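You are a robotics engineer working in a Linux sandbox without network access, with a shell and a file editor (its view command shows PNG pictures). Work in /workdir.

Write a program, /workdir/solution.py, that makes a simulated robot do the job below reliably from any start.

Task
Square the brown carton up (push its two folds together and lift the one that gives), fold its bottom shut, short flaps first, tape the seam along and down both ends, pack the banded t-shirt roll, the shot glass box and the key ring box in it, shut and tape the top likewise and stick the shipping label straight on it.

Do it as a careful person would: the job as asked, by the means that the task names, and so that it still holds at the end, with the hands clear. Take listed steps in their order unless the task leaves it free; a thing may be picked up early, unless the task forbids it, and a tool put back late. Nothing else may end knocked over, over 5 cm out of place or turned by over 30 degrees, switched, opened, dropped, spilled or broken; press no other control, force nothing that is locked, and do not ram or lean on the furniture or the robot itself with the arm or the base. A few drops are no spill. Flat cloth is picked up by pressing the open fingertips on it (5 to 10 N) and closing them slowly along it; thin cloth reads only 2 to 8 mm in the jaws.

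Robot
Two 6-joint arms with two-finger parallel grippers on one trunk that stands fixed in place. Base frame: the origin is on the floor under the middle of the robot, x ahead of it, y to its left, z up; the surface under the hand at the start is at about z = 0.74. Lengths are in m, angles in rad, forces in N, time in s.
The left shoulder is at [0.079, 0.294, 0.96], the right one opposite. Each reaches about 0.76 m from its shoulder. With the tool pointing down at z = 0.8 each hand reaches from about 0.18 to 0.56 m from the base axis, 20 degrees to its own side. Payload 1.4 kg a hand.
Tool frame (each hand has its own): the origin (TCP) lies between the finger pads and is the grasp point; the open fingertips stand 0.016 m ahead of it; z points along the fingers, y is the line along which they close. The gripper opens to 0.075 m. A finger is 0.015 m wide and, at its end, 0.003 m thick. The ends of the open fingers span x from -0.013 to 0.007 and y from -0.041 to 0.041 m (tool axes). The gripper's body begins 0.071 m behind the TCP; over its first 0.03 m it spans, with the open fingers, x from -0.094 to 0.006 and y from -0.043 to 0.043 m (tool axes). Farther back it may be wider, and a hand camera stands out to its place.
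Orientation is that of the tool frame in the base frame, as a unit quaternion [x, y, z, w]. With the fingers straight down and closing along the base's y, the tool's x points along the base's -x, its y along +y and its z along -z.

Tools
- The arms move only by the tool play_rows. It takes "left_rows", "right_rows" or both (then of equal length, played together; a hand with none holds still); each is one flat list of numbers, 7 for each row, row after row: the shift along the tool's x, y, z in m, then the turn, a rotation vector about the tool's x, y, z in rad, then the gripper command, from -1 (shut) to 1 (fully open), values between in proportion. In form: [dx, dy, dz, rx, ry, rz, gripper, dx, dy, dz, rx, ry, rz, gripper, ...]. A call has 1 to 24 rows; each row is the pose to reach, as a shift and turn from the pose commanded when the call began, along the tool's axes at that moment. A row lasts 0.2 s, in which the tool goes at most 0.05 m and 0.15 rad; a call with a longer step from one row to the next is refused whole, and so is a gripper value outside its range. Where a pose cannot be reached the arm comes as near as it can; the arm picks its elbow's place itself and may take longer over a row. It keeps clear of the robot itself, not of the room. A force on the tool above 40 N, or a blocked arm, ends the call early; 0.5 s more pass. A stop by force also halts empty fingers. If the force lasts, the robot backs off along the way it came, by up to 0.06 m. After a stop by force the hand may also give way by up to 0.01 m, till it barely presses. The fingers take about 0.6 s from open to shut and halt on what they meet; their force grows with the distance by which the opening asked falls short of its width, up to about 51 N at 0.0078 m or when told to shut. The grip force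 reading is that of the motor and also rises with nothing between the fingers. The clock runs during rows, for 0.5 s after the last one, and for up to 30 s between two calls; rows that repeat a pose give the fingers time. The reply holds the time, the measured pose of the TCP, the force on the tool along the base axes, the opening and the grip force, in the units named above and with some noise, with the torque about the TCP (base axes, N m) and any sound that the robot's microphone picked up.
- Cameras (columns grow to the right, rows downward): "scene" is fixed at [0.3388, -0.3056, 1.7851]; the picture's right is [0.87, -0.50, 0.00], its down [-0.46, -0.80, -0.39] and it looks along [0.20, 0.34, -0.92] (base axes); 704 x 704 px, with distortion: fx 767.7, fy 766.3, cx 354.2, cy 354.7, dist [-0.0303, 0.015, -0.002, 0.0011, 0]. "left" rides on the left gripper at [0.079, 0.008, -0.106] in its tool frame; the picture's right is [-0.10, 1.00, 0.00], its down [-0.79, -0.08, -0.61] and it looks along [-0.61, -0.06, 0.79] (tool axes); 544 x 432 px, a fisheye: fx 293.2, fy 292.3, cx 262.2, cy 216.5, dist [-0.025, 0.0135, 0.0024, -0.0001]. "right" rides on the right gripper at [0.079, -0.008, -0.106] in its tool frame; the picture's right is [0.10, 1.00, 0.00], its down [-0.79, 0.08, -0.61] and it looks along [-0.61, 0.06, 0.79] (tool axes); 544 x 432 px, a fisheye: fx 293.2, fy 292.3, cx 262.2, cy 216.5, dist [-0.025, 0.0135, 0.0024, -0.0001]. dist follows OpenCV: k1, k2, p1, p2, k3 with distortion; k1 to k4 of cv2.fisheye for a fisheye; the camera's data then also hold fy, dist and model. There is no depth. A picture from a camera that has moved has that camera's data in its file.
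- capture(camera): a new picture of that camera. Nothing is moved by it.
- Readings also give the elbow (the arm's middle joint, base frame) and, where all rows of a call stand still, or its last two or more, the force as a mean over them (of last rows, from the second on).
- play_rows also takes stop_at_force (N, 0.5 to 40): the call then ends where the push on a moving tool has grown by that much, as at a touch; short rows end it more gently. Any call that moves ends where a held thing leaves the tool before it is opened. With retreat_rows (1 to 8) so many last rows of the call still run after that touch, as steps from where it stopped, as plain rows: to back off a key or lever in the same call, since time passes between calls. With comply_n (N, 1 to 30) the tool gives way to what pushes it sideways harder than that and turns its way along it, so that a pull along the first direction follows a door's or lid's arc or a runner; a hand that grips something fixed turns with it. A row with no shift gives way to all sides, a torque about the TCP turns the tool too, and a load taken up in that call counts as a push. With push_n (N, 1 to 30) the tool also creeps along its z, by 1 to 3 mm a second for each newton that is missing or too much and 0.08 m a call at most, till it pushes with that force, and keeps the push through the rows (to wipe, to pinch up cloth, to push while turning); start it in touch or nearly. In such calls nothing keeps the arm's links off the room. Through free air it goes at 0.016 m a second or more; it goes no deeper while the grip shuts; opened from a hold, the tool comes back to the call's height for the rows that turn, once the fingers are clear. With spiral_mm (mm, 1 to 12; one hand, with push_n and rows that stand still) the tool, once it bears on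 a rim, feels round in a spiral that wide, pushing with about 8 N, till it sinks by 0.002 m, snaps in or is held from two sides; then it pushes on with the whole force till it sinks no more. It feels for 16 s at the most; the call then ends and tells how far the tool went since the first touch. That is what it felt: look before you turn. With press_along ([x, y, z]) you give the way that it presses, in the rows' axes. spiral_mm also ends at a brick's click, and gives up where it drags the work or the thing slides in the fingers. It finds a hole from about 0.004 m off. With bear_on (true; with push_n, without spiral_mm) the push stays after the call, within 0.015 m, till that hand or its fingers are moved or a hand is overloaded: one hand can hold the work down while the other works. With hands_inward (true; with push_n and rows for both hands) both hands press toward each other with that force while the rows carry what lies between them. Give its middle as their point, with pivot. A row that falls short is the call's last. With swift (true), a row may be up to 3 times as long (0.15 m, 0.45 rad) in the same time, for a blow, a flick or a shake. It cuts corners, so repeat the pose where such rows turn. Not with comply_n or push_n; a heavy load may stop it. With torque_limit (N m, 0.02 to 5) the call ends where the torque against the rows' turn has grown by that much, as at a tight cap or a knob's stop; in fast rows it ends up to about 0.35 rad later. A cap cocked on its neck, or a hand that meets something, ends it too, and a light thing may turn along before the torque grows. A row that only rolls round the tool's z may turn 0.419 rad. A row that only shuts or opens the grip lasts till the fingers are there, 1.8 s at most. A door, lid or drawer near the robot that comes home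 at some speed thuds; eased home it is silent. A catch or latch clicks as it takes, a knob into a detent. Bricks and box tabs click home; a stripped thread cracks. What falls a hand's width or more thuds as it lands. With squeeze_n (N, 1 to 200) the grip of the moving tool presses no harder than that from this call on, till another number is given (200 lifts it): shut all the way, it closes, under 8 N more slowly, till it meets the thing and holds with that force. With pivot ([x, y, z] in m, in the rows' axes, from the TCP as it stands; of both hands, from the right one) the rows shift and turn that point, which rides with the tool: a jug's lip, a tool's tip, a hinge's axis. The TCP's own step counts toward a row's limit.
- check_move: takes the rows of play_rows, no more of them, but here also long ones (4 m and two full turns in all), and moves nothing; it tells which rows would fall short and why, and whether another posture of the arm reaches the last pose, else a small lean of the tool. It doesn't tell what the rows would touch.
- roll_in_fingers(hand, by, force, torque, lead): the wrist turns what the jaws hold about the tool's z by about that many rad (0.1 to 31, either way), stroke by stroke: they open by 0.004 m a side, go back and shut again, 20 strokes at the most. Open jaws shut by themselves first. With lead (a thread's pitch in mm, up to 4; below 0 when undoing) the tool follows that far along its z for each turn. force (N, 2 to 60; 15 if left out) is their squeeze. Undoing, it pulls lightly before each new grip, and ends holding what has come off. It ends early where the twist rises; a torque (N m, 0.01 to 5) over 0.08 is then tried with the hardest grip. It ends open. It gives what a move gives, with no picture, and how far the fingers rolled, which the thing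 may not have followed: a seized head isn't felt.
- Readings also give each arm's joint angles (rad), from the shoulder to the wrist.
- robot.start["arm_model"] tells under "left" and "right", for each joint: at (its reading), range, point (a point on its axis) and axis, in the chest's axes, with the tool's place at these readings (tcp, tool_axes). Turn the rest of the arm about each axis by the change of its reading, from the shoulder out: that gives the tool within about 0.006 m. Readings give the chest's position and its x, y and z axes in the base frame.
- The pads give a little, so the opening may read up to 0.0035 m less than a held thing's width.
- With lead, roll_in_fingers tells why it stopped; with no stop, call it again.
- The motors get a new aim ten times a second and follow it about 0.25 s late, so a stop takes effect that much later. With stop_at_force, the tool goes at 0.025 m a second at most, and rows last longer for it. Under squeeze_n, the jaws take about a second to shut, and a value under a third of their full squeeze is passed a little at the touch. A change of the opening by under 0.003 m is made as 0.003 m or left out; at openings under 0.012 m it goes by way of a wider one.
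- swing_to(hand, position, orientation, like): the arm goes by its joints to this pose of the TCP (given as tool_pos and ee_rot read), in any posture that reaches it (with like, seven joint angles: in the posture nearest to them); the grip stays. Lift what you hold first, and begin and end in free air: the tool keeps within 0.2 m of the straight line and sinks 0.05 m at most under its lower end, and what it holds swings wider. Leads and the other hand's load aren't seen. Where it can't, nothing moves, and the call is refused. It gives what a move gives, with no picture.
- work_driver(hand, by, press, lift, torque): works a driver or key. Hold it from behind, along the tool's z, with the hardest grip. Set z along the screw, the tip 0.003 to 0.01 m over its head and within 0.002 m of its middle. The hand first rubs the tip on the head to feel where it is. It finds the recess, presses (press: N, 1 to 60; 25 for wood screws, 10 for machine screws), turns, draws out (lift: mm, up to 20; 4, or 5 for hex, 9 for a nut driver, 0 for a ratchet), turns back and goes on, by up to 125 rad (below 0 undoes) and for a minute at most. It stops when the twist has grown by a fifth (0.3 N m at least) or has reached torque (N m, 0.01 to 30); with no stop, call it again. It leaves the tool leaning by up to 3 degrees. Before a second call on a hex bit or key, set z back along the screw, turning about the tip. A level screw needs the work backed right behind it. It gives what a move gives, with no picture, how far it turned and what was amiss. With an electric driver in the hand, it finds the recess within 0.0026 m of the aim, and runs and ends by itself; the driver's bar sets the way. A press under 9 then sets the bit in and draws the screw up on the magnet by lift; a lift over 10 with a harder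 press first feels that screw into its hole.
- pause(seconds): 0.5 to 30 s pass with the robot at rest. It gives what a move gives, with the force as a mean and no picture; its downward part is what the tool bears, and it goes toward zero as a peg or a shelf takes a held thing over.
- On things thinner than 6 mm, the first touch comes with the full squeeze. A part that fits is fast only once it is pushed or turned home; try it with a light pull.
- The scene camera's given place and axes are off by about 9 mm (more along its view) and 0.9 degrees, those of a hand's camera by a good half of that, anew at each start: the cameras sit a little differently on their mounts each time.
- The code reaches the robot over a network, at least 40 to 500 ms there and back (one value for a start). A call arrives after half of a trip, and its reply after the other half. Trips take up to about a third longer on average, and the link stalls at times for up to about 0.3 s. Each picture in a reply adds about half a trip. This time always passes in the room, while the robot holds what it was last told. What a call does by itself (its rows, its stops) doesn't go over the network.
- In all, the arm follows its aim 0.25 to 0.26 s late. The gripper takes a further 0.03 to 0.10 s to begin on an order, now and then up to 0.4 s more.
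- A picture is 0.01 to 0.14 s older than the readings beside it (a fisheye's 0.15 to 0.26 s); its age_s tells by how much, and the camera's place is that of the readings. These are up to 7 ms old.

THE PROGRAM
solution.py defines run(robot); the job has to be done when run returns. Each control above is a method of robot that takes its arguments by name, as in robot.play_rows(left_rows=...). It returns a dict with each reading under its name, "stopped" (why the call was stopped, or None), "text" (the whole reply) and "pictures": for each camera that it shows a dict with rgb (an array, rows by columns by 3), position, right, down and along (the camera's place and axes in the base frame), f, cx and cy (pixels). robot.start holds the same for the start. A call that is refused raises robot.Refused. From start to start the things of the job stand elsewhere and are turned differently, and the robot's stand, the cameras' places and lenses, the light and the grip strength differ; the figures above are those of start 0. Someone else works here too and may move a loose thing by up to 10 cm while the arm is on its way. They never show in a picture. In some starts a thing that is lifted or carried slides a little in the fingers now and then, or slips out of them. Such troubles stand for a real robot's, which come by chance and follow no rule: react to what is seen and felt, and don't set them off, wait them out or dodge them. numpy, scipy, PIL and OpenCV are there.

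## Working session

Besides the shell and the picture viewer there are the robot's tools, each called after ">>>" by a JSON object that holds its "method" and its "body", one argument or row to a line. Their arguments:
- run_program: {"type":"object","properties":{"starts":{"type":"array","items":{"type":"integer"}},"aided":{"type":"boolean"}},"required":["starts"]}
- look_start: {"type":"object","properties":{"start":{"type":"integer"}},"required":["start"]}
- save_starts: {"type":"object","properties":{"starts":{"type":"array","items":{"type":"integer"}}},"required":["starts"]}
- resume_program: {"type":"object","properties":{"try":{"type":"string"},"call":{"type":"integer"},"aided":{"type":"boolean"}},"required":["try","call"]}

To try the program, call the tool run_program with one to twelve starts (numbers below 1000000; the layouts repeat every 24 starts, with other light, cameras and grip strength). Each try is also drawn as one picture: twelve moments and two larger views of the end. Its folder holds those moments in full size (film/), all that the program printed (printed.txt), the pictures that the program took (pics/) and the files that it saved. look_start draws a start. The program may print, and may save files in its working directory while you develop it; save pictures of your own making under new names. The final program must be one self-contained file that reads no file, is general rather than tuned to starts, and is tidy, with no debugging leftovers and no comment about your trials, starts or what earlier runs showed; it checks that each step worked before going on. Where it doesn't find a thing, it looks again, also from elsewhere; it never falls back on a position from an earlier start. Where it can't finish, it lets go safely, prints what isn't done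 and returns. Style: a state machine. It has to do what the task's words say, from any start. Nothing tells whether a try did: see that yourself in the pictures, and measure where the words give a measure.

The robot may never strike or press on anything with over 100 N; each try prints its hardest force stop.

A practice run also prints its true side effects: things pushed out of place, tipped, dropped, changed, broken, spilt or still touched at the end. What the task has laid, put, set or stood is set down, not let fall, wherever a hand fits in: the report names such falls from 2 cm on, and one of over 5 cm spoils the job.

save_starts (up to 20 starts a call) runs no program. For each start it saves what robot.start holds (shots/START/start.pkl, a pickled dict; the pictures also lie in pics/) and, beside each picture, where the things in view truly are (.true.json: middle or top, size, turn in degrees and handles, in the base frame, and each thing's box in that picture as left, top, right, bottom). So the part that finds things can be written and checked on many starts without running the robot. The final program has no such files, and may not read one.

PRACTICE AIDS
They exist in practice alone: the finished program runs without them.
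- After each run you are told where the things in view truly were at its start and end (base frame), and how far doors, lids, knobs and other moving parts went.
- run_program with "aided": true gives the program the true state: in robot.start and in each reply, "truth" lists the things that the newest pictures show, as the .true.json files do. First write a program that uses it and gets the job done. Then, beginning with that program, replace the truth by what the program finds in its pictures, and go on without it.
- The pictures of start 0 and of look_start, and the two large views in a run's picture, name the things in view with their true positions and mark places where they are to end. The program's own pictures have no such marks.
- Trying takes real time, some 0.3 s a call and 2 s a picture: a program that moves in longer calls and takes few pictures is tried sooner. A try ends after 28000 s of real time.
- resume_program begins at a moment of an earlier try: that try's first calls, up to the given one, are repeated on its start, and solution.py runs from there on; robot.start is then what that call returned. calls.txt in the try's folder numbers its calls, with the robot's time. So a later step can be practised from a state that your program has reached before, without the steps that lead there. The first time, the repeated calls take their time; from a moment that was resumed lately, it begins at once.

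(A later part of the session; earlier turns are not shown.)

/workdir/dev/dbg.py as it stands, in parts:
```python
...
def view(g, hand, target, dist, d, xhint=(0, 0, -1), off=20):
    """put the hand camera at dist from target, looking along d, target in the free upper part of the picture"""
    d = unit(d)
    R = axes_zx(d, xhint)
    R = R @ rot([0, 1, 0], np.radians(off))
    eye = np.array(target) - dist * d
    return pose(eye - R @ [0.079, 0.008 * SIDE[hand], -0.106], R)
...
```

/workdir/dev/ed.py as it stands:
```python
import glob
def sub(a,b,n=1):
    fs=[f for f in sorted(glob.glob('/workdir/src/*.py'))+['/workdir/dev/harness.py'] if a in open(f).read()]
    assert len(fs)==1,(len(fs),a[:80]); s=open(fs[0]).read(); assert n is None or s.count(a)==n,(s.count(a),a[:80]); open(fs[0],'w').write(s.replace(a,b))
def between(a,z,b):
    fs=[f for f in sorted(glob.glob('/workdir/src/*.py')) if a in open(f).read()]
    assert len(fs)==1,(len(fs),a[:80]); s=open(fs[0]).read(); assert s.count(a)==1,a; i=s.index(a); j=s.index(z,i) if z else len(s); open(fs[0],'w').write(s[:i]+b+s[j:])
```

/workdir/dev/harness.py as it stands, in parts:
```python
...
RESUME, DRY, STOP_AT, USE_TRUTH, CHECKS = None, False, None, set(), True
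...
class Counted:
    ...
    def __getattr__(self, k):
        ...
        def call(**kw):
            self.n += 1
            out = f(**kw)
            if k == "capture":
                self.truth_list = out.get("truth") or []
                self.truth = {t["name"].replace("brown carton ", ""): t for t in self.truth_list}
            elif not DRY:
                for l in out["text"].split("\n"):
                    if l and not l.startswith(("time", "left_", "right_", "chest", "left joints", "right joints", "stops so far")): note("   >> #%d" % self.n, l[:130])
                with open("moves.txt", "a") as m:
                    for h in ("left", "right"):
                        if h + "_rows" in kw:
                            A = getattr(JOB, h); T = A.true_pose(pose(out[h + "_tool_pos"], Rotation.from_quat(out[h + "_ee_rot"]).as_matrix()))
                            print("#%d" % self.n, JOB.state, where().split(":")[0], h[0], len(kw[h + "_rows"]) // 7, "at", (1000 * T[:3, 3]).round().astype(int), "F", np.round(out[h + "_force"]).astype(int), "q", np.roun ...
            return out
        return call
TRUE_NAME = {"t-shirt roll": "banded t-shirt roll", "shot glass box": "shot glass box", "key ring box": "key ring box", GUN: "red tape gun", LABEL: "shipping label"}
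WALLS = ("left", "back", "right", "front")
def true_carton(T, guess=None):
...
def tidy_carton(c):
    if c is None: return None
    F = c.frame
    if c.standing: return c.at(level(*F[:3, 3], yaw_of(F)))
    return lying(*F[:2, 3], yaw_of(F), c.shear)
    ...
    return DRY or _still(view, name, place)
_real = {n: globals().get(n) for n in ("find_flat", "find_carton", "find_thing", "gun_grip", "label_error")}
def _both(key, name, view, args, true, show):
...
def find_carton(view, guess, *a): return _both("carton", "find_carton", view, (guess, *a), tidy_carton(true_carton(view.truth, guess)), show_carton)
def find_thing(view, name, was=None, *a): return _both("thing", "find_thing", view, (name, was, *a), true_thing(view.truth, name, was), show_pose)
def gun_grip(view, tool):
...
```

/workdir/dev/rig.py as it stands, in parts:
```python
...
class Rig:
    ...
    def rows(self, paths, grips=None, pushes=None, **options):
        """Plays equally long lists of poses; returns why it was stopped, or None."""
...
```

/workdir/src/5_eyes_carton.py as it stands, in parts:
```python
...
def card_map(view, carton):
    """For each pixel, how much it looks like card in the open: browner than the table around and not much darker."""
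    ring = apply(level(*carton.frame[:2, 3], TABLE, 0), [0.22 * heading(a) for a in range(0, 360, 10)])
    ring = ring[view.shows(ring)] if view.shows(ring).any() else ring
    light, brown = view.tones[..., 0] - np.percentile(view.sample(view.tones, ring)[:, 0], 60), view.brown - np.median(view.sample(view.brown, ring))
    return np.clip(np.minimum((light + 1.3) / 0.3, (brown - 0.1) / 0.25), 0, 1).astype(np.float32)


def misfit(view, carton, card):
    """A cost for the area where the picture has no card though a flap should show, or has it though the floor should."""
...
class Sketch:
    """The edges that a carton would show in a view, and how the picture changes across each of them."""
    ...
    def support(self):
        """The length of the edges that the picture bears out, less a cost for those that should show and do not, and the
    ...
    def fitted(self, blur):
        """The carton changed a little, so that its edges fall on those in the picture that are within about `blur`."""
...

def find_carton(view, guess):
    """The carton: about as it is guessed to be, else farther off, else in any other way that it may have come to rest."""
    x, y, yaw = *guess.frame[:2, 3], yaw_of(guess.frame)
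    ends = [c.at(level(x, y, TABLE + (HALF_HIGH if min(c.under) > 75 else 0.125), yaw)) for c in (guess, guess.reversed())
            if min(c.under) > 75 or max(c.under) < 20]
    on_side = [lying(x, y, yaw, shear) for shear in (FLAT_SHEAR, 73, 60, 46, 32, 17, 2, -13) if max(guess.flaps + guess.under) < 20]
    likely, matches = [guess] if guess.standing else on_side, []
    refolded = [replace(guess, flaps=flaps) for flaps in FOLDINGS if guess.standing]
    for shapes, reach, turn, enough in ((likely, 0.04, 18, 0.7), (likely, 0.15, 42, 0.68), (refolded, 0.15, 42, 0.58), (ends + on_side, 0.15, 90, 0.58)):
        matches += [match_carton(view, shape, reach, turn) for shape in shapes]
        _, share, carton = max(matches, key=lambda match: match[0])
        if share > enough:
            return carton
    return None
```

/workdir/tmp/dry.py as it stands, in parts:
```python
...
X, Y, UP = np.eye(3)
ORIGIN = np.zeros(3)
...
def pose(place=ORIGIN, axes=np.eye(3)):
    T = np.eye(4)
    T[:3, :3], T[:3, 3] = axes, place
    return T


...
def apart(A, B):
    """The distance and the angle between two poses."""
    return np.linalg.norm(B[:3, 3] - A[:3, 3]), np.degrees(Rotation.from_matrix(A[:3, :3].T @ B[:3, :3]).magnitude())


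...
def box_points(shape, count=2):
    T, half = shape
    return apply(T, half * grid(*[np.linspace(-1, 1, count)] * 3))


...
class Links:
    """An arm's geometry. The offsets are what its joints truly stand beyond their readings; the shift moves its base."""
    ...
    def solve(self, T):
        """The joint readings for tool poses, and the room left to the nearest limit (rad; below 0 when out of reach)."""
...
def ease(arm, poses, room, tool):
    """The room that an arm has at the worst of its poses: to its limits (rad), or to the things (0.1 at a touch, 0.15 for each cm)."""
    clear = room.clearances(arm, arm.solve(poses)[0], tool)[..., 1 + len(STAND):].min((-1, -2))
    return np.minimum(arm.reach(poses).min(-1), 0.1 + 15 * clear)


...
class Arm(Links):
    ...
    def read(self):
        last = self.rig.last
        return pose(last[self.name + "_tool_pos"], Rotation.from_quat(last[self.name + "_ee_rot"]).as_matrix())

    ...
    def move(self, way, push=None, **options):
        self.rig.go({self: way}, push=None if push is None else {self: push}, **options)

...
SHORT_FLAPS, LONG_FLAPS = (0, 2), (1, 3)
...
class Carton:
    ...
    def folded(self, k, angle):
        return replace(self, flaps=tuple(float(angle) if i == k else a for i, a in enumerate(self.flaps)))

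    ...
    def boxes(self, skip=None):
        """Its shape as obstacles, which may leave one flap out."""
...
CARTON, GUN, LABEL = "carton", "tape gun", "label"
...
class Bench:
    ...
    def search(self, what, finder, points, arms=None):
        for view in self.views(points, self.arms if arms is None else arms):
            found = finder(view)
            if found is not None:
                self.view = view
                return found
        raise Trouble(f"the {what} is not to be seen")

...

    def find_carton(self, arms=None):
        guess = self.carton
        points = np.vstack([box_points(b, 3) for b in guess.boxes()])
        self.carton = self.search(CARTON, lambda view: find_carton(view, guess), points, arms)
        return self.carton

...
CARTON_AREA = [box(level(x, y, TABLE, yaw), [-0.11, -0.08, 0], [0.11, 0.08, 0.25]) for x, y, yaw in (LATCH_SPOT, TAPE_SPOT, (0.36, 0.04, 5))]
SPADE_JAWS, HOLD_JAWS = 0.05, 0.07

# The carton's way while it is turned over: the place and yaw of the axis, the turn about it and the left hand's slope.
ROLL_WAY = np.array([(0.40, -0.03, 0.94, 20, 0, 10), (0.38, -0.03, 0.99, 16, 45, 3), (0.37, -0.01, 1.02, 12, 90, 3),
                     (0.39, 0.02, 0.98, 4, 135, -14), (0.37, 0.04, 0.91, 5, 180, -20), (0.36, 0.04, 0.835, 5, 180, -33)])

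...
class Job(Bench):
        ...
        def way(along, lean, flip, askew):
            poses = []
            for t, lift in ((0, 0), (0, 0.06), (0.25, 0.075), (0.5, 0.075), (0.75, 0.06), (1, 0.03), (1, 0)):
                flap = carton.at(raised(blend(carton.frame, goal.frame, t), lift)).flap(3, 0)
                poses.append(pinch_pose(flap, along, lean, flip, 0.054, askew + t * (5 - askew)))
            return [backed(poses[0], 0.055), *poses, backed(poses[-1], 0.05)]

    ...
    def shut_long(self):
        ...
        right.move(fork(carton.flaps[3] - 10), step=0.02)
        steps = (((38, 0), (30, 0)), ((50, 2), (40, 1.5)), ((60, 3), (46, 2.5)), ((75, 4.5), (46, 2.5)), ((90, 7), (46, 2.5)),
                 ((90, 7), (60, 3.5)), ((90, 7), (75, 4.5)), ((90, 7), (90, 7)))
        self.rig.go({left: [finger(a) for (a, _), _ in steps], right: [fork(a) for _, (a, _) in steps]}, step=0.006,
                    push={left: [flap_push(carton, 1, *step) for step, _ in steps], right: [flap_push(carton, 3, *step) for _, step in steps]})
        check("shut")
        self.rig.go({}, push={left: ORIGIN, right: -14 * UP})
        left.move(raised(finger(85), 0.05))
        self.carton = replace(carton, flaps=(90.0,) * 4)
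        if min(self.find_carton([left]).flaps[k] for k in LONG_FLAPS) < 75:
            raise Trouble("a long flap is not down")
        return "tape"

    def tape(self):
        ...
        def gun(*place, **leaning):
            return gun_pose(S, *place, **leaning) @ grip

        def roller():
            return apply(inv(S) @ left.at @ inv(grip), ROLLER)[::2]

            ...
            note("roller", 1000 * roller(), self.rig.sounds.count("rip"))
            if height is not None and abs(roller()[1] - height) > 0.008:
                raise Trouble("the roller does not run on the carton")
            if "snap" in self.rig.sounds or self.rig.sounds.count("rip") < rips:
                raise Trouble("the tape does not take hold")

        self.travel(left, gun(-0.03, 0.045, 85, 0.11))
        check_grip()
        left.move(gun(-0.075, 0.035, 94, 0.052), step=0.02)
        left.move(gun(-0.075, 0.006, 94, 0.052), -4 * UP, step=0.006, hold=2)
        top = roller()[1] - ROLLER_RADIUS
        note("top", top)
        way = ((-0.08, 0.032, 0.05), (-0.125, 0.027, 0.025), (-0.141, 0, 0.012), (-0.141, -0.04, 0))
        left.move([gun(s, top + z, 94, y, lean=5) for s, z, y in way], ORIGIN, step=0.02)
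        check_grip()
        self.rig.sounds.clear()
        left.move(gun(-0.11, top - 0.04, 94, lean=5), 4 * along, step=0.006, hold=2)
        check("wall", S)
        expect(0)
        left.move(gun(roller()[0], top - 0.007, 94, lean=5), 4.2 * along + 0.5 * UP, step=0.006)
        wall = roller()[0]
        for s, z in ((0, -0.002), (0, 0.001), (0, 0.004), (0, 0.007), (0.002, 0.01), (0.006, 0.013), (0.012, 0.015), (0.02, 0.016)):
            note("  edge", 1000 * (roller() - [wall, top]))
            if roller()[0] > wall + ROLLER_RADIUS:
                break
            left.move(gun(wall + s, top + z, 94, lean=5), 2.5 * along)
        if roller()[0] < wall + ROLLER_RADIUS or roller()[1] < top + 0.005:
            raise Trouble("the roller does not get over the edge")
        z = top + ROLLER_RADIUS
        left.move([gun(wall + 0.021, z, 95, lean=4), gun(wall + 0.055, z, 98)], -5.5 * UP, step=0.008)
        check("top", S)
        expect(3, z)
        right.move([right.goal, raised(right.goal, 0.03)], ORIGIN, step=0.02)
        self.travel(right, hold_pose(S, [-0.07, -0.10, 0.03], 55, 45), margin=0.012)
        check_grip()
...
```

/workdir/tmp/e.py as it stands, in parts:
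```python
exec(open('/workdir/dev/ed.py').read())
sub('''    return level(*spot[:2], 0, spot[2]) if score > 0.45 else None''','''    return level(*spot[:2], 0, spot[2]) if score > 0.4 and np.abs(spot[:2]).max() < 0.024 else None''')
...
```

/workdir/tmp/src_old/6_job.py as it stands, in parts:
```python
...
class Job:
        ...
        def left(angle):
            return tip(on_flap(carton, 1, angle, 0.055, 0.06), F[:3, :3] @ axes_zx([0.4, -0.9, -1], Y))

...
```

```bash
cd /workdir; cat x/block.py; grep -n "" runs/087_start1/log.txt | sed -n '/== tape/,$p' | head -40; grep " tape " runs/087_start1/moves.txt | head -30
```

```text
def _tape(self):
    left, right = self.left, self.right
    right.move([right.goal, raised(right.goal, 0.04)], ORIGIN, step=0.02)
    self.rest(right, 40)
    self.pick_up(GUN, left, lambda place: TAPE_GRIP, [left])
    note("offsets", left.offsets)
    def P(R, dz=0.0, bearing=-5):
        return pose(left.base + R * heading(bearing) + (0.14 + dz) * UP, axes_zx(heading(bearing), -UP))
    def errs():
        q = np.array(self.rig.last["left_joint angles"])[[0, 1, 3, 4, 5, 6]]
        return (1000 * (Links(1.0).solve(left.sent)[0] - q)).round(0), round(1000 * apart(left.sent, left.at)[0]), round(apart(left.sent, left.at)[1], 1)
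    def go(tag, way, **o):
        try:
            left.move(way, **o); s = ""
        except Trouble as e:
            s = str(e)[:50]
        note(tag, *([s] if s else errs()))
        if s:
            T = np.reshape(way, (-1, 4, 4))[-1]
            left.sent, left.goal = left.aim(T, ORIGIN), T
            left.take_aim()
            note("    re-aimed", *errs())
        return s
    self.travel(left, P(0.42))
    def swing(tag, T):
        t = self.rig.last["time"]
        left.sent, left.goal = left.aim(T, ORIGIN), T
        left.take_aim()
        note(tag, *errs(), "%.1fs" % (self.rig.last["time"] - t), self.rig.last["stopped"])
    def Q(pitch):
        return pose(left.base + 0.5 * heading(-5) + 0.2 * UP, axes_zx(heading(-5) * cos(pitch) + UP * sin(pitch), -UP))
    left.move(Q(10))
    for mover in (swing, go, swing, go):
        for pitch in (14, 18, 22, 25, 28, 10):
            mover(mover.__name__ + " %d" % pitch, Q(pitch))
    raise Stop()
Job.tape = _tape
86:== tape #251 t=532
87:  #253 left still_there tape gun 0.86 [ 3.  -1.1 -0.5]
88:  #258 gun_grip: roller off [-0.2 -0.8 -1.3]
89:top -0.0037
90:   >> #261 stopped in row 10 (left hand): the arm was blocked; the commanded pose is now the measured one
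91:** TROUBLE tape #263 stopped in row 10 (left hand): the arm was blocked; the commanded pose is now the measured one ['tape:1907', 'move:403', 'go:493']
92:== close #274 t=596
93:  #275 scene find_carton c [0.427 0.009 0.865] yaw 25.9 up 1.00 shear 1 flaps [87. 55. 87. 50.] | off [-1.8 -0.4 -1.2] -0.0 shear 0 flaps [ -0. -23.  -0. -40.] (1.2s)
94:  #276 scene find_carton c [0.427 0.009 0.865] yaw 25.9 up 1.00 shear 1 flaps [87. 55. 87. 50.] | off [-2.  -0.4 -1.2] -0.0 shear 0 flaps [-0. -0. -0. -0.] (1.2s)
95:== shut_long #276 t=596
96:  #278 scene find_thing tape gun [0.482 0.291 0.769] yaw 69.0 | off [-1.1  3.8  0. ] 0.0 (0.4s)
97:  #279 scene find_carton c [0.427 0.009 0.865] yaw 26.0 up 1.00 shear 1 flaps [87. 55. 87. 50.] | off [-2.3 -0.6 -1. ] -0.1 shear 0 flaps [-0.  3.  0. -1.] (1.2s)
98:  check shut #284 c [0.431 0.007 0.866] yaw 26.1 up 1.00 shear 0 flaps [90. 90. 90. 90.] 
99:  #288 scene find_carton c [0.428 0.006 0.865] yaw 25.9 up 1.00 shear 1 flaps [89. 81. 89.  3.] | off [-2.2 -1.2 -1.3] -0.2 shear 0 flaps [ -1. -10.  -1. -87.] (10.1s)
100:  #289 scene find_carton c [0.428 0.006 0.865] yaw 25.9 up 1.00 shear 1 flaps [89. 80. 89.  3.] | off [-2.3 -1.3 -1.3] -0.2 shear 0 flaps [ -1. -11.  -1. -87.] (10.1s)
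101:** TROUBLE shut_long #289 a long flap is not down ['shut_long:1873']
102:== close #295 t=654
103:  #297 scene find_carton c [0.427 0.008 0.865] yaw 26.0 up 1.00 shear 1 flaps [87. 55. 87. 50.] | off [-2.4 -0.4 -1. ] 0.1 shear 0 flaps [-2.  3.  0. -1.] (1.3s)
104:  #298 scene find_carton c [0.427 0.008 0.865] yaw 26.0 up 1.00 shear 1 flaps [87. 55. 87. 50.] | off [-2.3 -0.4 -1. ] 0.1 shear 0 flaps [-0.  3.  0. -1.] (1.3s)
105:== shut_long #298 t=659
106:  #299 scene find_thing tape gun [0.482 0.291 0.769] yaw 69.0 (0.5s)
107:  #300 scene find_carton c [0.427 0.008 0.865] yaw 26.0 up 1.00 shear 1 flaps [87. 55. 87. 50.] | off [-2.4 -0.4 -1. ] 0.1 shear 0 flaps [ 0.  3.  0. -1.] (1.4s)
108:  check shut #305 c [0.431 0.005 0.866] yaw 26.3 up 1.00 shear 0 flaps [90. 90. 90. 90.] 
109:  #309 scene find_carton c [0.429 0.004 0.793] yaw 26.2 up 1.00 shear 0 flaps [-1. -1.  3. -2.] | off [ -0.9  -3.1 -73.3] -0.2 shear -0 flaps [-91. -91. -87. -92.] (14.5s)
110:  #310 scene find_carton c [0.429 0.004 0.793] yaw 26.2 up 1.00 shear -0 flaps [-1. -0.  3. -2.] | off [ -1.   -2.9 -73.3] -0.1 shear -0 flaps [-91. -91. -87. -92.] (12.7s)
111:** TROUBLE shut_long #310 a long flap is not down ['shut_long:1873']
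112:== close #316 t=721
113:  #318 scene find_carton c [0.425 0.008 0.793] yaw 26.8 up 1.00 shear -1 flaps [89.  3. 89. 79.] | off [ -3.5   2.1 -73. ] -0.4 shear -1 flaps [ 90. -48.   2.  27.] (10.3s)
114:  #319 scene find_carton c [0.425 0.008 0.793] yaw 26.8 up 1.00 shear -1 flaps [89.  3. 89. 79.] | off [ -3.5   2.1 -73. ] -0.4 shear -1 flaps [ -0. -48.   2.  27.] (10.4s)
115:== shut_long #319 t=724
116:  #320 scene find_thing tape gun [0.482 0.291 0.769] yaw 69.0 (0.5s)
117:  #321 scene find_carton c [0.426 0.008 0.793] yaw 26.8 up 1.00 shear -1 flaps [90.  3. 90. 80.] | off [ -3.4   2.1 -73. ] -0.4 shear -1 flaps [  1. -48.   2.  29.] (9.9s)
118:  check shut #327 c [0.461 0.044 0.866] yaw 64.8 up 1.00 shear 0 flaps [89. 52. 89. 76.] 
119:  #331 scene find_carton None (10.6s)
120:  #333 scene find_carton c [0.46  0.075 0.793] yaw 62.7 up 1.00 shear -5 flaps [88. 62. 88. 62.] | off [ -2.   20.3 -73.3] 0.4 shear -5 flaps [ -1.   9.  -1. -15.] (8.3s)
121:  #334 scene find_carton c [0.467 0.085 0.793] yaw 61.6 up 1.00 shear 1 flaps [89. 58. 89. 73.] | off [  5.4  30.5 -73.3] -0.8 shear 1 flaps [ 0.  6.  0. -4.] (8.4s)
122:** TROUBLE shut_long #334 a long flap is not down ['shut_long:1873']
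123:== close #340 t=817
124:  #342 scene find_carton None (9.4s)
125:  #345 scene find_carton None (11.0s)
#252 tape 1879 l 17 at [491 333 831] F [-3  2  0] q [ 0.03  0.61  0.    1.61  0.86  1.58 -1.86] gap 0.0605
#254 tape 1879 l 4 at [495 333 767] F [0 0 1] q [ 0.02  0.73  0.    1.69  0.65  1.58 -1.87] gap 0.0605
#255 tape 1879 l 5 at [494 333 766] F [-2 -1  1] q [ 0.03  0.73  0.    1.69  0.64  1.58 -1.87] gap 0.0219
#256 tape 1879 l 3 at [494 333 822] F [ 0  0 -5] q [ 0.03  0.63  0.    1.62  0.83  1.59 -1.86] gap 0.0219
#257 tape 1900 l 19 at [ 342   94 1151] F [ 2  0 -3] q [ 0.27 -0.56  0.    2.31 -0.24  0.72  0.1 ] gap 0.0219
#259 tape 1902 l 5 at [ 294   11 1138] F [ 3  0 -2] q [ 0.75 -0.57  0.    2.37 -0.28  1.18 -0.05] gap 0.0219
#260 tape 1903 l 7 at [ 295   11 1113] F [0 1 2] q [ 0.75 -0.57  0.    2.48 -0.41  1.19 -0.04] gap 0.0219
#261 tape 1907 l 10 at [ 247  -43 1018] F [ 0  0 -2] q [ 1.08 -0.35  0.    2.69 -0.78  1.51 -0.04] gap 0.0219
#264 tape None l 1 at [ 248  -43 1016] F [ 0  0 -3] q [ 1.08 -0.35  0.    2.69 -0.78  1.52 -0.04] gap 0.0219
#265 tape None l 3 at [ 247  -23 1041] F [ 0  0 -7] q [ 1.04 -0.5   0.    2.66 -0.57  1.48 -0.04] gap 0.0219
#266 tape None r 5 at [459  24 944] F [-3 -2  3] q [ 0.57  0.46  0.    1.53  0.41  1.02 -0.58] gap 0.0697
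#267 tape None r 5 at [459  24 945] F [-2  0  2] q [ 0.57  0.46  0.    1.53  0.41  1.02 -0.58] gap 0.0697
#268 tape None r 5 at [451  -9 985] F [4 3 0] q [ 0.51  0.36  0.    1.5   0.58  0.99 -0.63] gap 0.0697
#269 tape None r 13 at [ 315 -302 1003] F [-2  1 -2] q [ 0.01 -0.23  0.    1.92  1.1   1.59  0.01] gap 0.0697
#270 tape None l 24 at [492 330 818] F [-2 -1 -3] q [ 0.03  0.62  0.    1.65  0.8   1.57 -1.86] gap 0.0219
#271 tape None l 4 at [500 332 775] F [-1  0 -1] q [ 0.03  0.71  0.    1.69  0.64  1.59 -1.86] gap 0.0219
#272 tape None l 2 at [501 333 770] F [-2 -1  2] q [ 0.03  0.72  0.    1.69  0.63  1.6  -1.86] gap 0.0219
#273 tape None l 5 at [502 332 771] F [1 0 0] q [ 0.03  0.72  0.    1.69  0.63  1.6  -1.86] gap 0.0597
#274 tape None l 2 at [490 331 829] F [ 0  0 -2] q [ 0.03  0.61  0.    1.62  0.85  1.59 -1.86] gap 0.0597
```

```bash
cd /workdir
python3 - <<'E'
exec(open('/workdir/dev/ed.py').read())
sub('''        left.move(gun(-0.075, 0.035, 94, 0.052), step=0.02)
        left.move(gun(-0.075, 0.006, 94, 0.052), -4 * UP, step=0.006, hold=2)
''','''        left.move([gun(-0.075, 0.035, 94, 0.052)] * 2, [ORIGIN, EASED], step=0.02)
        left.move(gun(-0.075, 0.006, 94, 0.052), -4 * UP, step=0.006, hold=2)
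''')
sub('''        way = ((-0.08, 0.032, 0.05), (-0.125, 0.027, 0.025), (-0.141, 0, 0.012), (-0.141, -0.04, 0))
        left.move([gun(s, top + z, 94, y, lean=5) for s, z, y in way], ORIGIN, step=0.02)
''','''        way = ((-0.08, 0.032, 0.05), (-0.125, 0.027, 0.025), (-0.141, 0, 0.012), (-0.141, -0.04, 0), (-0.141, -0.04, 0))
        left.move([gun(s, top + z, 94, y, lean=5) for s, z, y in way], [ORIGIN] * 4 + [EASED], step=0.02)
''')
sub('''left.move(gun(-0.11, top - 0.04, 94, lean=5), 4 * along, step=0.006, hold=2)''','''left.move(gun(-0.11, top - 0.04, 94, lean=5), 4 * along + EASED, step=0.006, hold=2)''')
sub('''SPADE_JAWS, HOLD_JAWS = 0.05, 0.07
''','''SPADE_JAWS, HOLD_JAWS = 0.05, 0.07

# While the gun is lowered, its weight and the wrist's friction add up. At rest, friction bears this much and the strain can ease.
EASED = -1.2 * UP
''')
# shut check
sub('''def find_carton(view, guess):
    """The carton: about''','''def find_held_shut(view, guess):
    """The carton while a hand holds its flaps down and hides part of it. A long flap that still stands up is told as such."""
    carton = guess
    for blur in (0.008, 0.004, 0.002):
        carton = replace(Sketch(view, carton).fitted(blur), flaps=guess.flaps)
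    card, (score, share) = card_map(view, carton), Sketch(view, carton).support()
    raised_flaps = [carton.folded(k, angle) for k in LONG_FLAPS for angle in range(30, 61, 3)]
    gains = [Sketch(view, other).support()[0] - misfit(view, other, card) - score + misfit(view, carton, card) for other in raised_flaps]
    return raised_flaps[np.argmax(gains)] if max(gains) > 0.05 else carton if share > 0.4 else None


def find_carton(view, guess):
    """The carton: about''')
sub('''        self.carton = replace(carton, flaps=(90.0,) * 4)
        if min(self.find_carton([left]).flaps[k] for k in LONG_FLAPS) < 75:
''','''        self.carton = replace(carton, shear=0.0, flaps=(90.0,) * 4)
        if min(self.find_carton([left], find_held_shut).flaps) < 75:
''')
sub('''    def find_carton(self, arms=None):
        guess = self.carton
        points = np.vstack([box_points(b, 3) for b in guess.boxes()])
        self.carton = self.search(CARTON, lambda view: find_carton(view, guess), points, arms)
''','''    def find_carton(self, arms=None, finder=None):
        guess = self.carton
        points = np.vstack([box_points(b, 3) for b in guess.boxes()])
        self.carton = self.search(CARTON, lambda view: (finder or find_carton)(view, guess), points, arms)
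''')
sub('''("find_flat", "find_carton", "find_thing", "gun_grip", "label_error")}''','''("find_flat", "find_carton", "find_held_shut", "find_thing", "gun_grip", "label_error")}''')
sub('''def find_thing(view, name, was=None, *a): return _both(''','''def find_held_shut(view, guess): return guess if DRY else _both("carton", "find_held_shut", view, (guess,), tidy_carton(true_carton(view.truth, guess)), show_carton)
def find_thing(view, name, was=None, *a): return _both(''')
sub('''"gap", out[h + "_finger_gap"], file=m)''','''"gap", out[h + "_finger_gap"], *strain(A, kw[h + "_rows"], out, T), file=m)''')
sub('''TRUE_NAME = {''','''def strain(A, rows, out, T):
    sent = A.sent @ pose(rows[-7:-4], Rotation.from_rotvec(rows[-4:-1]).as_matrix())
    e = 1000 * (Links(A.side).solve(sent)[0] - np.array(out[A.name + "_joint angles"])[[0, 1, 3, 4, 5, 6]]); d = 1000 * apart(sent, T)[0]
    return ("STRAIN", e.round().astype(int), round(d)) if np.abs(e).max() > 70 or d > 40 else ()
TRUE_NAME = {''')
E
dev/build 87:1:251 MAX_TROUBLES=0 "STOP_AT=('turn_over',2)"
```

```text
resume 087_start1 call 251 ck_0251_tape.pkl
```

>>> {"method": "resume_program", "body": {
  "try": "087_start1",
  "call": 251,
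  "aided": true
}}

```text
start 1: the program ran to its end; ended at 624 s after 53 calls; force stops 0; side effects: none; picture: runs/093_start1/film.png
truly, at the start (base frame, m): banded t-shirt roll middle [0.426, 0.372, 0.76], turned 81.0 degrees; brown carton inside top [0.511, 0.166, 0.818], turned -107.0 degrees; shot glass box middle [0.591, -0.168, 0.762], turned -99.0 degrees; key ring box middle [0.406, -0.133, 0.753], turned -25.0 degrees; shipping label middle [0.681, -0.152, 0.815], turned -90.0 degrees; white shot glass middle [0.467, -0.626, 0.78], turned -90.0 degrees; silicone wrap middle [0.472, -0.348, 0.772], turned -90.0 degrees; oven rack middle [0.532, -0.49, 0.799], turned -90.0 degrees; brown carton left bottom flap middle [0.481, 0.207, 0.748], turned to 0.0 degrees (shut 90.0, open 0.0); silicone wrap middle [0.555, -0.348, 0.772], turned -90.0 degrees; brown carton front bottom flap middle [0.468, 0.179, 0.742], turned to 0.0 degrees (shut 90.0, open 0.0); silicone wrap middle [0.472, -0.265, 0.772], turned -90.0 degrees; brown carton back bottom flap middle [0.424, 0.036, 0.751], turned to 0.0 degrees (shut 90.0, open 0.0); white shot glass middle [0.613, -0.626, 0.78], turned -90.0 degrees; silicone wrap middle [0.555, -0.265, 0.772], turned -90.0 degrees; brown carton left wall middle [0.562, 0.182, 0.748], turned to 2.0 degrees (shut 90.0, open 0.0)
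truly, at the end (base frame, m): brown carton middle [0.396, 0.084, 0.866], turned -156.0 degrees; banded t-shirt roll middle [0.301, 0.32, 0.76], turned 0.0 degrees; brown carton inside top [0.428, 0.014, 0.911], turned -156.0 degrees; shot glass box middle [0.278, -0.318, 0.762], turned 0.0 degrees; key ring box middle [0.26, -0.418, 0.753], turned 60.0 degrees; shipping label middle [0.681, -0.152, 0.815], turned -90.0 degrees; red tape gun middle [0.491, 0.371, 0.769], turned 69.0 degrees; brown carton left wall middle [0.525, 0.058, 0.866], turned to 89.6 degrees (shut 90.0, open 0.0); silicone wrap middle [0.472, -0.265, 0.772], turned -90.0 degrees; silicone wrap middle [0.472, -0.348, 0.772], turned -90.0 degrees; brown carton left bottom flap middle [0.49, 0.042, 0.913], turned to 89.9 degrees (shut 90.0, open 0.0); brown carton front bottom flap middle [0.412, 0.049, 0.917], turned to 90.2 degrees (shut 90.0, open 0.0); brown carton right wall middle [0.33, -0.03, 0.866], turned to 89.6 degrees (shut 90.0, open 0.0); brown carton right bottom flap middle [0.365, -0.015, 0.913], turned to 89.9 degrees (shut 90.0, open 0.0); folded printed t-shirt middle [0.394, 0.61, 0.771], turned -89.0 degrees; folded printed t-shirt middle [0.388, 0.616, 0.792], turned -90.0 degrees
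truly, parts that move: brown carton left bottom flap turns from 90 (shut) to 0 (open) degrees: 0 at the start, 0 to 90 on the way, 89.9 at the end; brown carton front bottom flap turns from 90 (shut) to 0 (open) degrees: 0 at the start, 0 to 90.3 on the way, 90.2 at the end; brown carton back bottom flap turns from 90 (shut) to 0 (open) degrees: 0 at the start, 0 to 90.2 on the way, 90.2 at the end; brown carton left wall turns from 90 (shut) to 0 (open) degrees: 2 at the start, 2 to 89.6 on the way, 89.6 at the end; brown carton right bottom flap turns from 90 (shut) to 0 (open) degrees: 90 at the start, 89.9 to 90 on the way, 89.9 at the end; brown carton back wall turns from 90 (shut) to 0 (open) degrees: 90.4 at the start, 90.4 to 90.4 on the way, 90.4 at the end; brown carton right wall turns from 90 (shut) to 0 (open) degrees: 89.6 at the start, 89.6 to 89.6 on the way, 89.6 at the end; brown carton left top flap turns from 90 (shut) to 0 (open) degrees: 0 at the start, 0 to 0 on the way, 0 at the end
```

```bash
cd /workdir; cat runs/093_start1/log.txt | cut -c1-150; grep STRAIN runs/093_start1/moves.txt | sed 's/ F \[.*q \[/ q [/; s/gap [0-9.]*//'
```

```text
== tape #251 t=532
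  #253 left still_there tape gun 0.87 [ 3.2 -0.7 -0.2]
  #258 gun_grip: roller off [-0.  -0.6 -3.5]
top -0.004
  #262 gun_grip: roller off [ 0.8 -1.  -4.6]
  check wall #264 c [0.427 0.014 0.866] yaw 24.4 up 1.00 shear 0 flaps [90. 90. 90. 89.] true roller [-121.   13.  -63.]
roller [-114.409  -64.504] 0
   >> #265 heard: rip
  edge [  0.    -15.483]
  edge [ -1.086 -12.453]
  edge [ -0.978 -10.498]
  edge [-1.355 -8.44 ]
  edge [-0.9   -5.584]
  edge [-0.992 -1.477]
  edge [0.025 4.542]
  edge [32.21  19.231]
   >> #273 heard: rip, rip
  check top #274 c [0.428 0.014 0.866] yaw 24.4 up 1.00 shear 0 flaps [90. 90. 90. 90.] true roller [-66.  -4.  13.]
roller [-65.121   7.53 ] 3
  #277 gun_grip: roller off [-0.2 -0.9 -4.4]
   >> #278 heard: rip, rip
   >> #279 heard: rip, rip
  check mid #280 c [0.427 0.014 0.866] yaw 24.4 up 1.00 shear 0 flaps [90. 90. 90. 90.] true roller [56. -1. 12.]
roller [56.405  8.332] 7
  #283 gun_grip: roller off [-0.1 -1.1 -4.2]
   >> #284 heard: rip
   >> #287 heard: rip
far edge 0.23
   >> #292 heard: rip
   >> #294 heard: rip
  check down #295 c [0.428 0.014 0.867] yaw 24.4 up 1.00 shear 0 flaps [90. 90. 90. 90.] true roller [122.  -1. -51.]
roller [114.264 -49.321] 11
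   >> #296 heard: snap
sounds Counter({'rip': 11, 'snap': 1})
  #304 scene find_carton c [0.427 0.015 0.865] yaw 24.3 up 1.00 shear -0 flaps [90. 90. 90. 90.] | off [-0.5  1.1 -1. ] -0.1 shear -0 flaps [ 0. -0.  
taped 1.0
== END turn_over #304 t=624
#257 tape 1915 l 19 at [ 340   93 1152] q [ 0.27 -0.56  0.    2.3  -0.23  0.71  0.1 ]  STRAIN [ -4 -21 -12 -74  -3  20] 44
#259 tape 1917 l 6 at [ 294   12 1130] q [ 0.75 -0.57  0.    2.37 -0.26  1.18 -0.04]  STRAIN [  7 -14 -16 -94  12   4] 54
#261 tape 1922 l 11 at [ 250  -48 1044] q [ 1.09 -0.35  0.    2.68 -0.86  1.52 -0.04]  STRAIN [  7 -27 -18 -99   9   2] 64
#263 tape 1925 l 8 at [ 274  -36 1040] q [ 0.96 -0.33  0.    2.68 -0.87  1.38 -0.03]  STRAIN [ -21  -26  -28 -113   78  -82] 73
#265 tape 1928 l 6 at [ 274  -39 1084] q [ 0.98 -0.41  0.    2.57 -0.72  1.41 -0.04]  STRAIN [ -21  -30  -29 -136   68  -95] 81
#266 tape 1934 l 1 at [ 274  -38 1088] q [ 0.97 -0.42  0.    2.56 -0.7   1.41 -0.03]  STRAIN [ -13  -28  -30 -115   40  -60] 74
#267 tape 1934 l 1 at [ 275  -39 1090] q [ 0.97 -0.42  0.    2.54 -0.68  1.4  -0.03]  STRAIN [  -9  -33  -28 -116   47  -58] 75
#268 tape 1934 l 1 at [ 274  -39 1092] q [ 0.97 -0.42  0.    2.54 -0.67  1.4  -0.03]  STRAIN [ -11  -36  -29 -113   47  -58] 76
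#269 tape 1934 l 1 at [ 275  -39 1095] q [ 0.97 -0.43  0.    2.53 -0.65  1.4  -0.03]  STRAIN [ -11  -34  -32 -113   47  -58] 76
#270 tape 1934 l 1 at [ 275  -39 1099] q [ 0.96 -0.44  0.    2.52 -0.64  1.4  -0.03]  STRAIN [ -13  -29  -31 -117   47  -59] 75
#271 tape 1934 l 1 at [ 277  -38 1105] q [ 0.95 -0.44  0.    2.5  -0.63  1.37 -0.02]  STRAIN [ -14  -29  -25 -116   52  -68] 72
#272 tape 1934 l 1 at [ 295  -29 1116] q [ 0.91 -0.44  0.    2.48 -0.64  1.38 -0.07]  STRAIN [  0 -24 -22 -96  20 -10] 64
#282 tape 1949 r 9 at [372 -21 932] q [ 0.69  0.22  0.    1.81  0.52  1.29 -0.42]  STRAIN [  3  69  57 117  51 -11] 63
#291 tape 1954 l 1 at [ 644  109 1043] q [ 0.06  0.81  0.    1.22 -0.44  0.49  0.78]  STRAIN [ -4 -35 -14 -39  -4  31] 48
#292 tape 1958 l 6 at [ 642  103 1050] q [ 0.06  0.81  0.    1.22 -0.51  0.48  0.85]  STRAIN [ 13 -26   6  36 -77 136] 46
#293 tape 1960 l 3 at [ 641  104 1055] q [ 0.06  0.8   0.    1.22 -0.5   0.48  0.85]  STRAIN [ 18 -49  15  51 -75 136] 56
#294 tape 1961 l 7 at [ 638  107 1020] q [ 0.06  0.82  0.    1.32 -0.61  0.48  0.84]  STRAIN [ 21 -14  14  29 -75 126] 44
#296 tape 1965 l 14 at [ 627  101 1141] q [ 0.08  0.64  0.    1.11 -0.24  0.52  0.55]  STRAIN [ -1 -44  -6 -39  -2  26] 53
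```

```bash
cd /workdir; python3 - <<'E'
exec(open('/workdir/dev/ed.py').read())
sub('''        left.move([gun(-0.075, 0.035, 94, 0.052)] * 2, [ORIGIN, EASED], step=0.02)
''','''        hoist([gun(-0.075, 0.035, 94, 0.052)], step=0.02)
''')
sub('''        way = ((-0.08, 0.032, 0.05), (-0.125, 0.027, 0.025), (-0.141, 0, 0.012), (-0.141, -0.04, 0), (-0.141, -0.04, 0))
        left.move([gun(s, top + z, 94, y, lean=5) for s, z, y in way], [ORIGIN] * 4 + [EASED], step=0.02)
''','''        way = ((-0.08, 0.032, 0.05), (-0.125, 0.027, 0.025), (-0.141, 0, 0.012), (-0.141, -0.04, 0))
        hoist([gun(s, top + z, 94, y, lean=5) for s, z, y in way], step=0.02)
''')
sub('''        left.move(gun(roller()[0], top - 0.007, 94, lean=5), 4.2 * along + 0.5 * UP, step=0.006)
''','''        hoist([gun(roller()[0], top - 0.007, 94, lean=5)] * 3, 4.2 * along + 0.5 * UP, step=0.006)
''')
sub('''            left.move(gun(wall + s, top + z, 94, lean=5), 2.5 * along)
''','''            hoist([gun(wall + s, top + z, 94, lean=5)] * 3, 2.5 * along)
''')
sub('''        def roller():
''','''        def hoist(way, push=ORIGIN, **pace):
            left.move(way + way[-1:], [push] * len(way) + [push + EASED], **pace)

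        def roller():
''')
sub('''# While the gun is lowered, its weight and the wrist's friction add up. At rest, friction bears this much and the strain can ease.
EASED = -1.2 * UP
''','''# A hanging gun strains the wrist so much that the arm counts as blocked. At rest, friction takes this much of the lift over.
EASED = -1.8 * UP
''')
E
dev/build 87:2:269 MAX_TROUBLES=0 "STOP_AT=('turn_over',2)"
```

```text
resume 087_start2 call 269 ck_0269_tape.pkl
```

>>> {"method": "resume_program", "body": {
  "try": "087_start2",
  "call": 269,
  "aided": true
}}

```text
start 2: the program ran to its end; ended at 596 s after 23 calls; force stops 0; side effects: carton back bottom is still touched; carton front bottom is still touched; tape gun is still touched; picture: runs/094_start2/film.png
truly, at the start (base frame, m): banded t-shirt roll middle [0.31, 0.284, 0.76], turned -67.0 degrees; brown carton inside top [0.416, 0.046, 0.818], turned -74.0 degrees; shot glass box middle [0.509, -0.247, 0.762], turned 134.0 degrees; key ring box middle [0.267, -0.152, 0.753], turned 75.0 degrees; shipping label middle [0.649, -0.244, 0.815], turned -104.0 degrees; brown carton left bottom flap middle [0.369, 0.064, 0.748], turned to 0.0 degrees (shut 90.0, open 0.0); silicone wrap middle [0.422, -0.448, 0.772], turned -90.0 degrees; brown carton front bottom flap middle [0.374, 0.034, 0.742], turned to 0.0 degrees (shut 90.0, open 0.0); brown carton left wall middle [0.45, 0.088, 0.748], turned to 2.0 degrees (shut 90.0, open 0.0); oven rack middle [0.482, -0.59, 0.799], turned -90.0 degrees; white shot glass middle [0.417, -0.726, 0.78], turned -90.0 degrees; silicone wrap middle [0.422, -0.365, 0.772], turned -90.0 degrees; silicone wrap middle [0.505, -0.448, 0.772],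 turned -90.0 degrees; brown carton left top flap middle [0.532, 0.112, 0.748], turned to 0.0 degrees (shut 90.0, open 0.0); brown carton front top flap middle [0.544, 0.084, 0.742], turned to 0.0 degrees (shut 90.0, open 0.0); silicone wrap middle [0.505, -0.365, 0.772], turned -90.0 degrees
truly, at the end (base frame, m): brown carton middle [0.396, 0.084, 0.866], turned -156.0 degrees; banded t-shirt roll middle [0.306, 0.319, 0.76], turned -1.0 degrees; brown carton inside top [0.428, 0.014, 0.911], turned -156.0 degrees; shot glass box middle [0.262, -0.315, 0.762], turned -120.0 degrees; key ring box middle [0.323, -0.397, 0.753], turned -90.0 degrees; shipping label middle [0.649, -0.244, 0.815], turned -104.0 degrees; brown carton left bottom flap middle [0.49, 0.042, 0.913], turned to 90.0 degrees (shut 90.0, open 0.0); brown carton back bottom flap middle [0.443, -0.022, 0.917], turned to 90.3 degrees (shut 90.0, open 0.0); brown carton front bottom flap middle [0.412, 0.049, 0.917], turned to 90.3 degrees (shut 90.0, open 0.0); red tape gun middle [0.263, -0.038, 1.048], turned -71.0 degrees; brown carton left wall middle [0.525, 0.058, 0.866], turned to 89.4 degrees (shut 90.0, open 0.0); brown carton right bottom flap middle [0.365, -0.015, 0.913], turned to 90.0 degrees (shut 90.0, open 0.0); brown carton back wall middle [0.458, -0.057, 0.866], turned to 90.6 degrees (shut 90.0, open 0.0); brown carton right wall middle [0.33, -0.031, 0.866], turned to 89.4 degrees (shut 90.0, open 0.0); brown carton back top flap middle [0.458, -0.056, 0.778], turned to 1.9 degrees (shut 90.0, open 0.0); brown carton right top flap middle [0.33, -0.031, 0.782], turned to -0.0 degrees (shut 90.0, open 0.0)
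truly, parts that move: brown carton left bottom flap turns from 90 (shut) to 0 (open) degrees: 0 at the start, -1.3 to 100.4 on the way, 90 at the end; brown carton front bottom flap turns from 90 (shut) to 0 (open) degrees: 0 at the start, -6.9 to 90.3 on the way, 90.3 at the end; brown carton left wall turns from 90 (shut) to 0 (open) degrees: 2 at the start, 2 to 135 on the way, 89.4 at the end; brown carton left top flap turns from 90 (shut) to 0 (open) degrees: 0 at the start, 0 to 0 on the way, 0 at the end; brown carton front top flap turns from 90 (shut) to 0 (open) degrees: 0 at the start, -0.8 to 1.8 on the way, -0.8 at the end; brown carton back bottom flap turns from 90 (shut) to 0 (open) degrees: 0 at the start, -12.6 to 90.3 on the way, 90.3 at the end; brown carton right bottom flap turns from 90 (shut) to 0 (open) degrees: -0 at the start, -0.3 to 93.9 on the way, 90 at the end; brown carton back wall turns from 90 (shut) to 0 (open) degrees: 178 at the start, 45 to 178 on the way, 90.6 at the end
```

```bash
cd /workdir; cat > dev/st <<'E'
#!/bin/bash
grep STRAIN runs/$1/moves.txt | sed 's/ F \[.*STRAIN//' 
E
chmod +x dev/st; cut -c1-130 runs/094_start2/log.txt; dev/st 094_start2; dev/build 87:17:227 MAX_TROUBLES=0 "STOP_AT=('turn_over',2)"
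```

```text
== tape #269 t=549
  #271 left still_there tape gun 0.86 [ 3.  -2.1 -0.5]
  #276 gun_grip: roller off [ 0.8 -1.5 -2.5]
top -0.0013
  #280 gun_grip: roller off [ 1.8 -1.9 -2.1]
  check wall #282 c [0.427 0.013 0.866] yaw 24.3 up 1.00 shear 1 flaps [90. 90. 90. 90.] true roller [-119.   22.  -67.]
roller [-108.917  -65.858] 0
   >> #283 heard: rip
  edge [  0.    -21.327]
  edge [ -1.387 -23.436]
  edge [ -1.118 -23.323]
  edge [ -1.072 -14.389]
  edge [ -1.302 -15.326]
  edge [ -1.08  -12.308]
   >> #289 heard: rip
  edge [-0.719 -7.302]
  edge [ -0.142 -10.159]
** TROUBLE tape #291 the roller does not get over the edge ['tape:1939']
  check trouble #292 c [0.427 0.013 0.866] yaw 24.5 up 1.00 shear 1 flaps [90. 90. 90. 90.] 
== END tape #292 t=596
#275 tape 1918 l 18 at [ 338   93 1153] [ -2 -19 -14 -78 -13  14] 46
#277 tape 1920 l 6 at [ 289   11 1123] [ -4  -8 -25 -84  -8   3] 57
#279 tape 1925 l 11 at [ 244  -50 1042] [ -7 -24 -24 -86  -6   7] 63
#281 tape 1928 l 8 at [ 273  -33 1038] [ -18  -14  -32 -117   68  -68] 70
#283 tape 1931 l 9 at [ 276  -36 1081] [ -18  -19  -25 -102   73  -84] 67
#284 tape 1937 l 4 at [ 276  -36 1080] [-14 -22 -28 -92  39 -44] 65
#285 tape 1937 l 4 at [ 276  -35 1080] [-14 -21 -29 -99  35 -46] 68
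#286 tape 1937 l 4 at [ 275  -36 1089] [-16 -18 -25 -89  37 -44] 62
#287 tape 1937 l 4 at [ 275  -35 1088] [-12 -15 -33 -89  41 -44] 66
#288 tape 1937 l 4 at [ 276  -36 1091] [-16 -20 -34 -85  41 -47] 66
#289 tape 1937 l 4 at [ 278  -35 1096] [-15 -18 -25 -93  46 -58] 64
#290 tape 1937 l 4 at [ 282  -31 1094] [ -14  -14  -33 -104   58  -73] 68
#291 tape 1937 l 4 at [ 284  -31 1095] [-21 -14 -37 -96  67 -86] 69
resume 087_start17 call 227 ck_0227_tape.pkl
```

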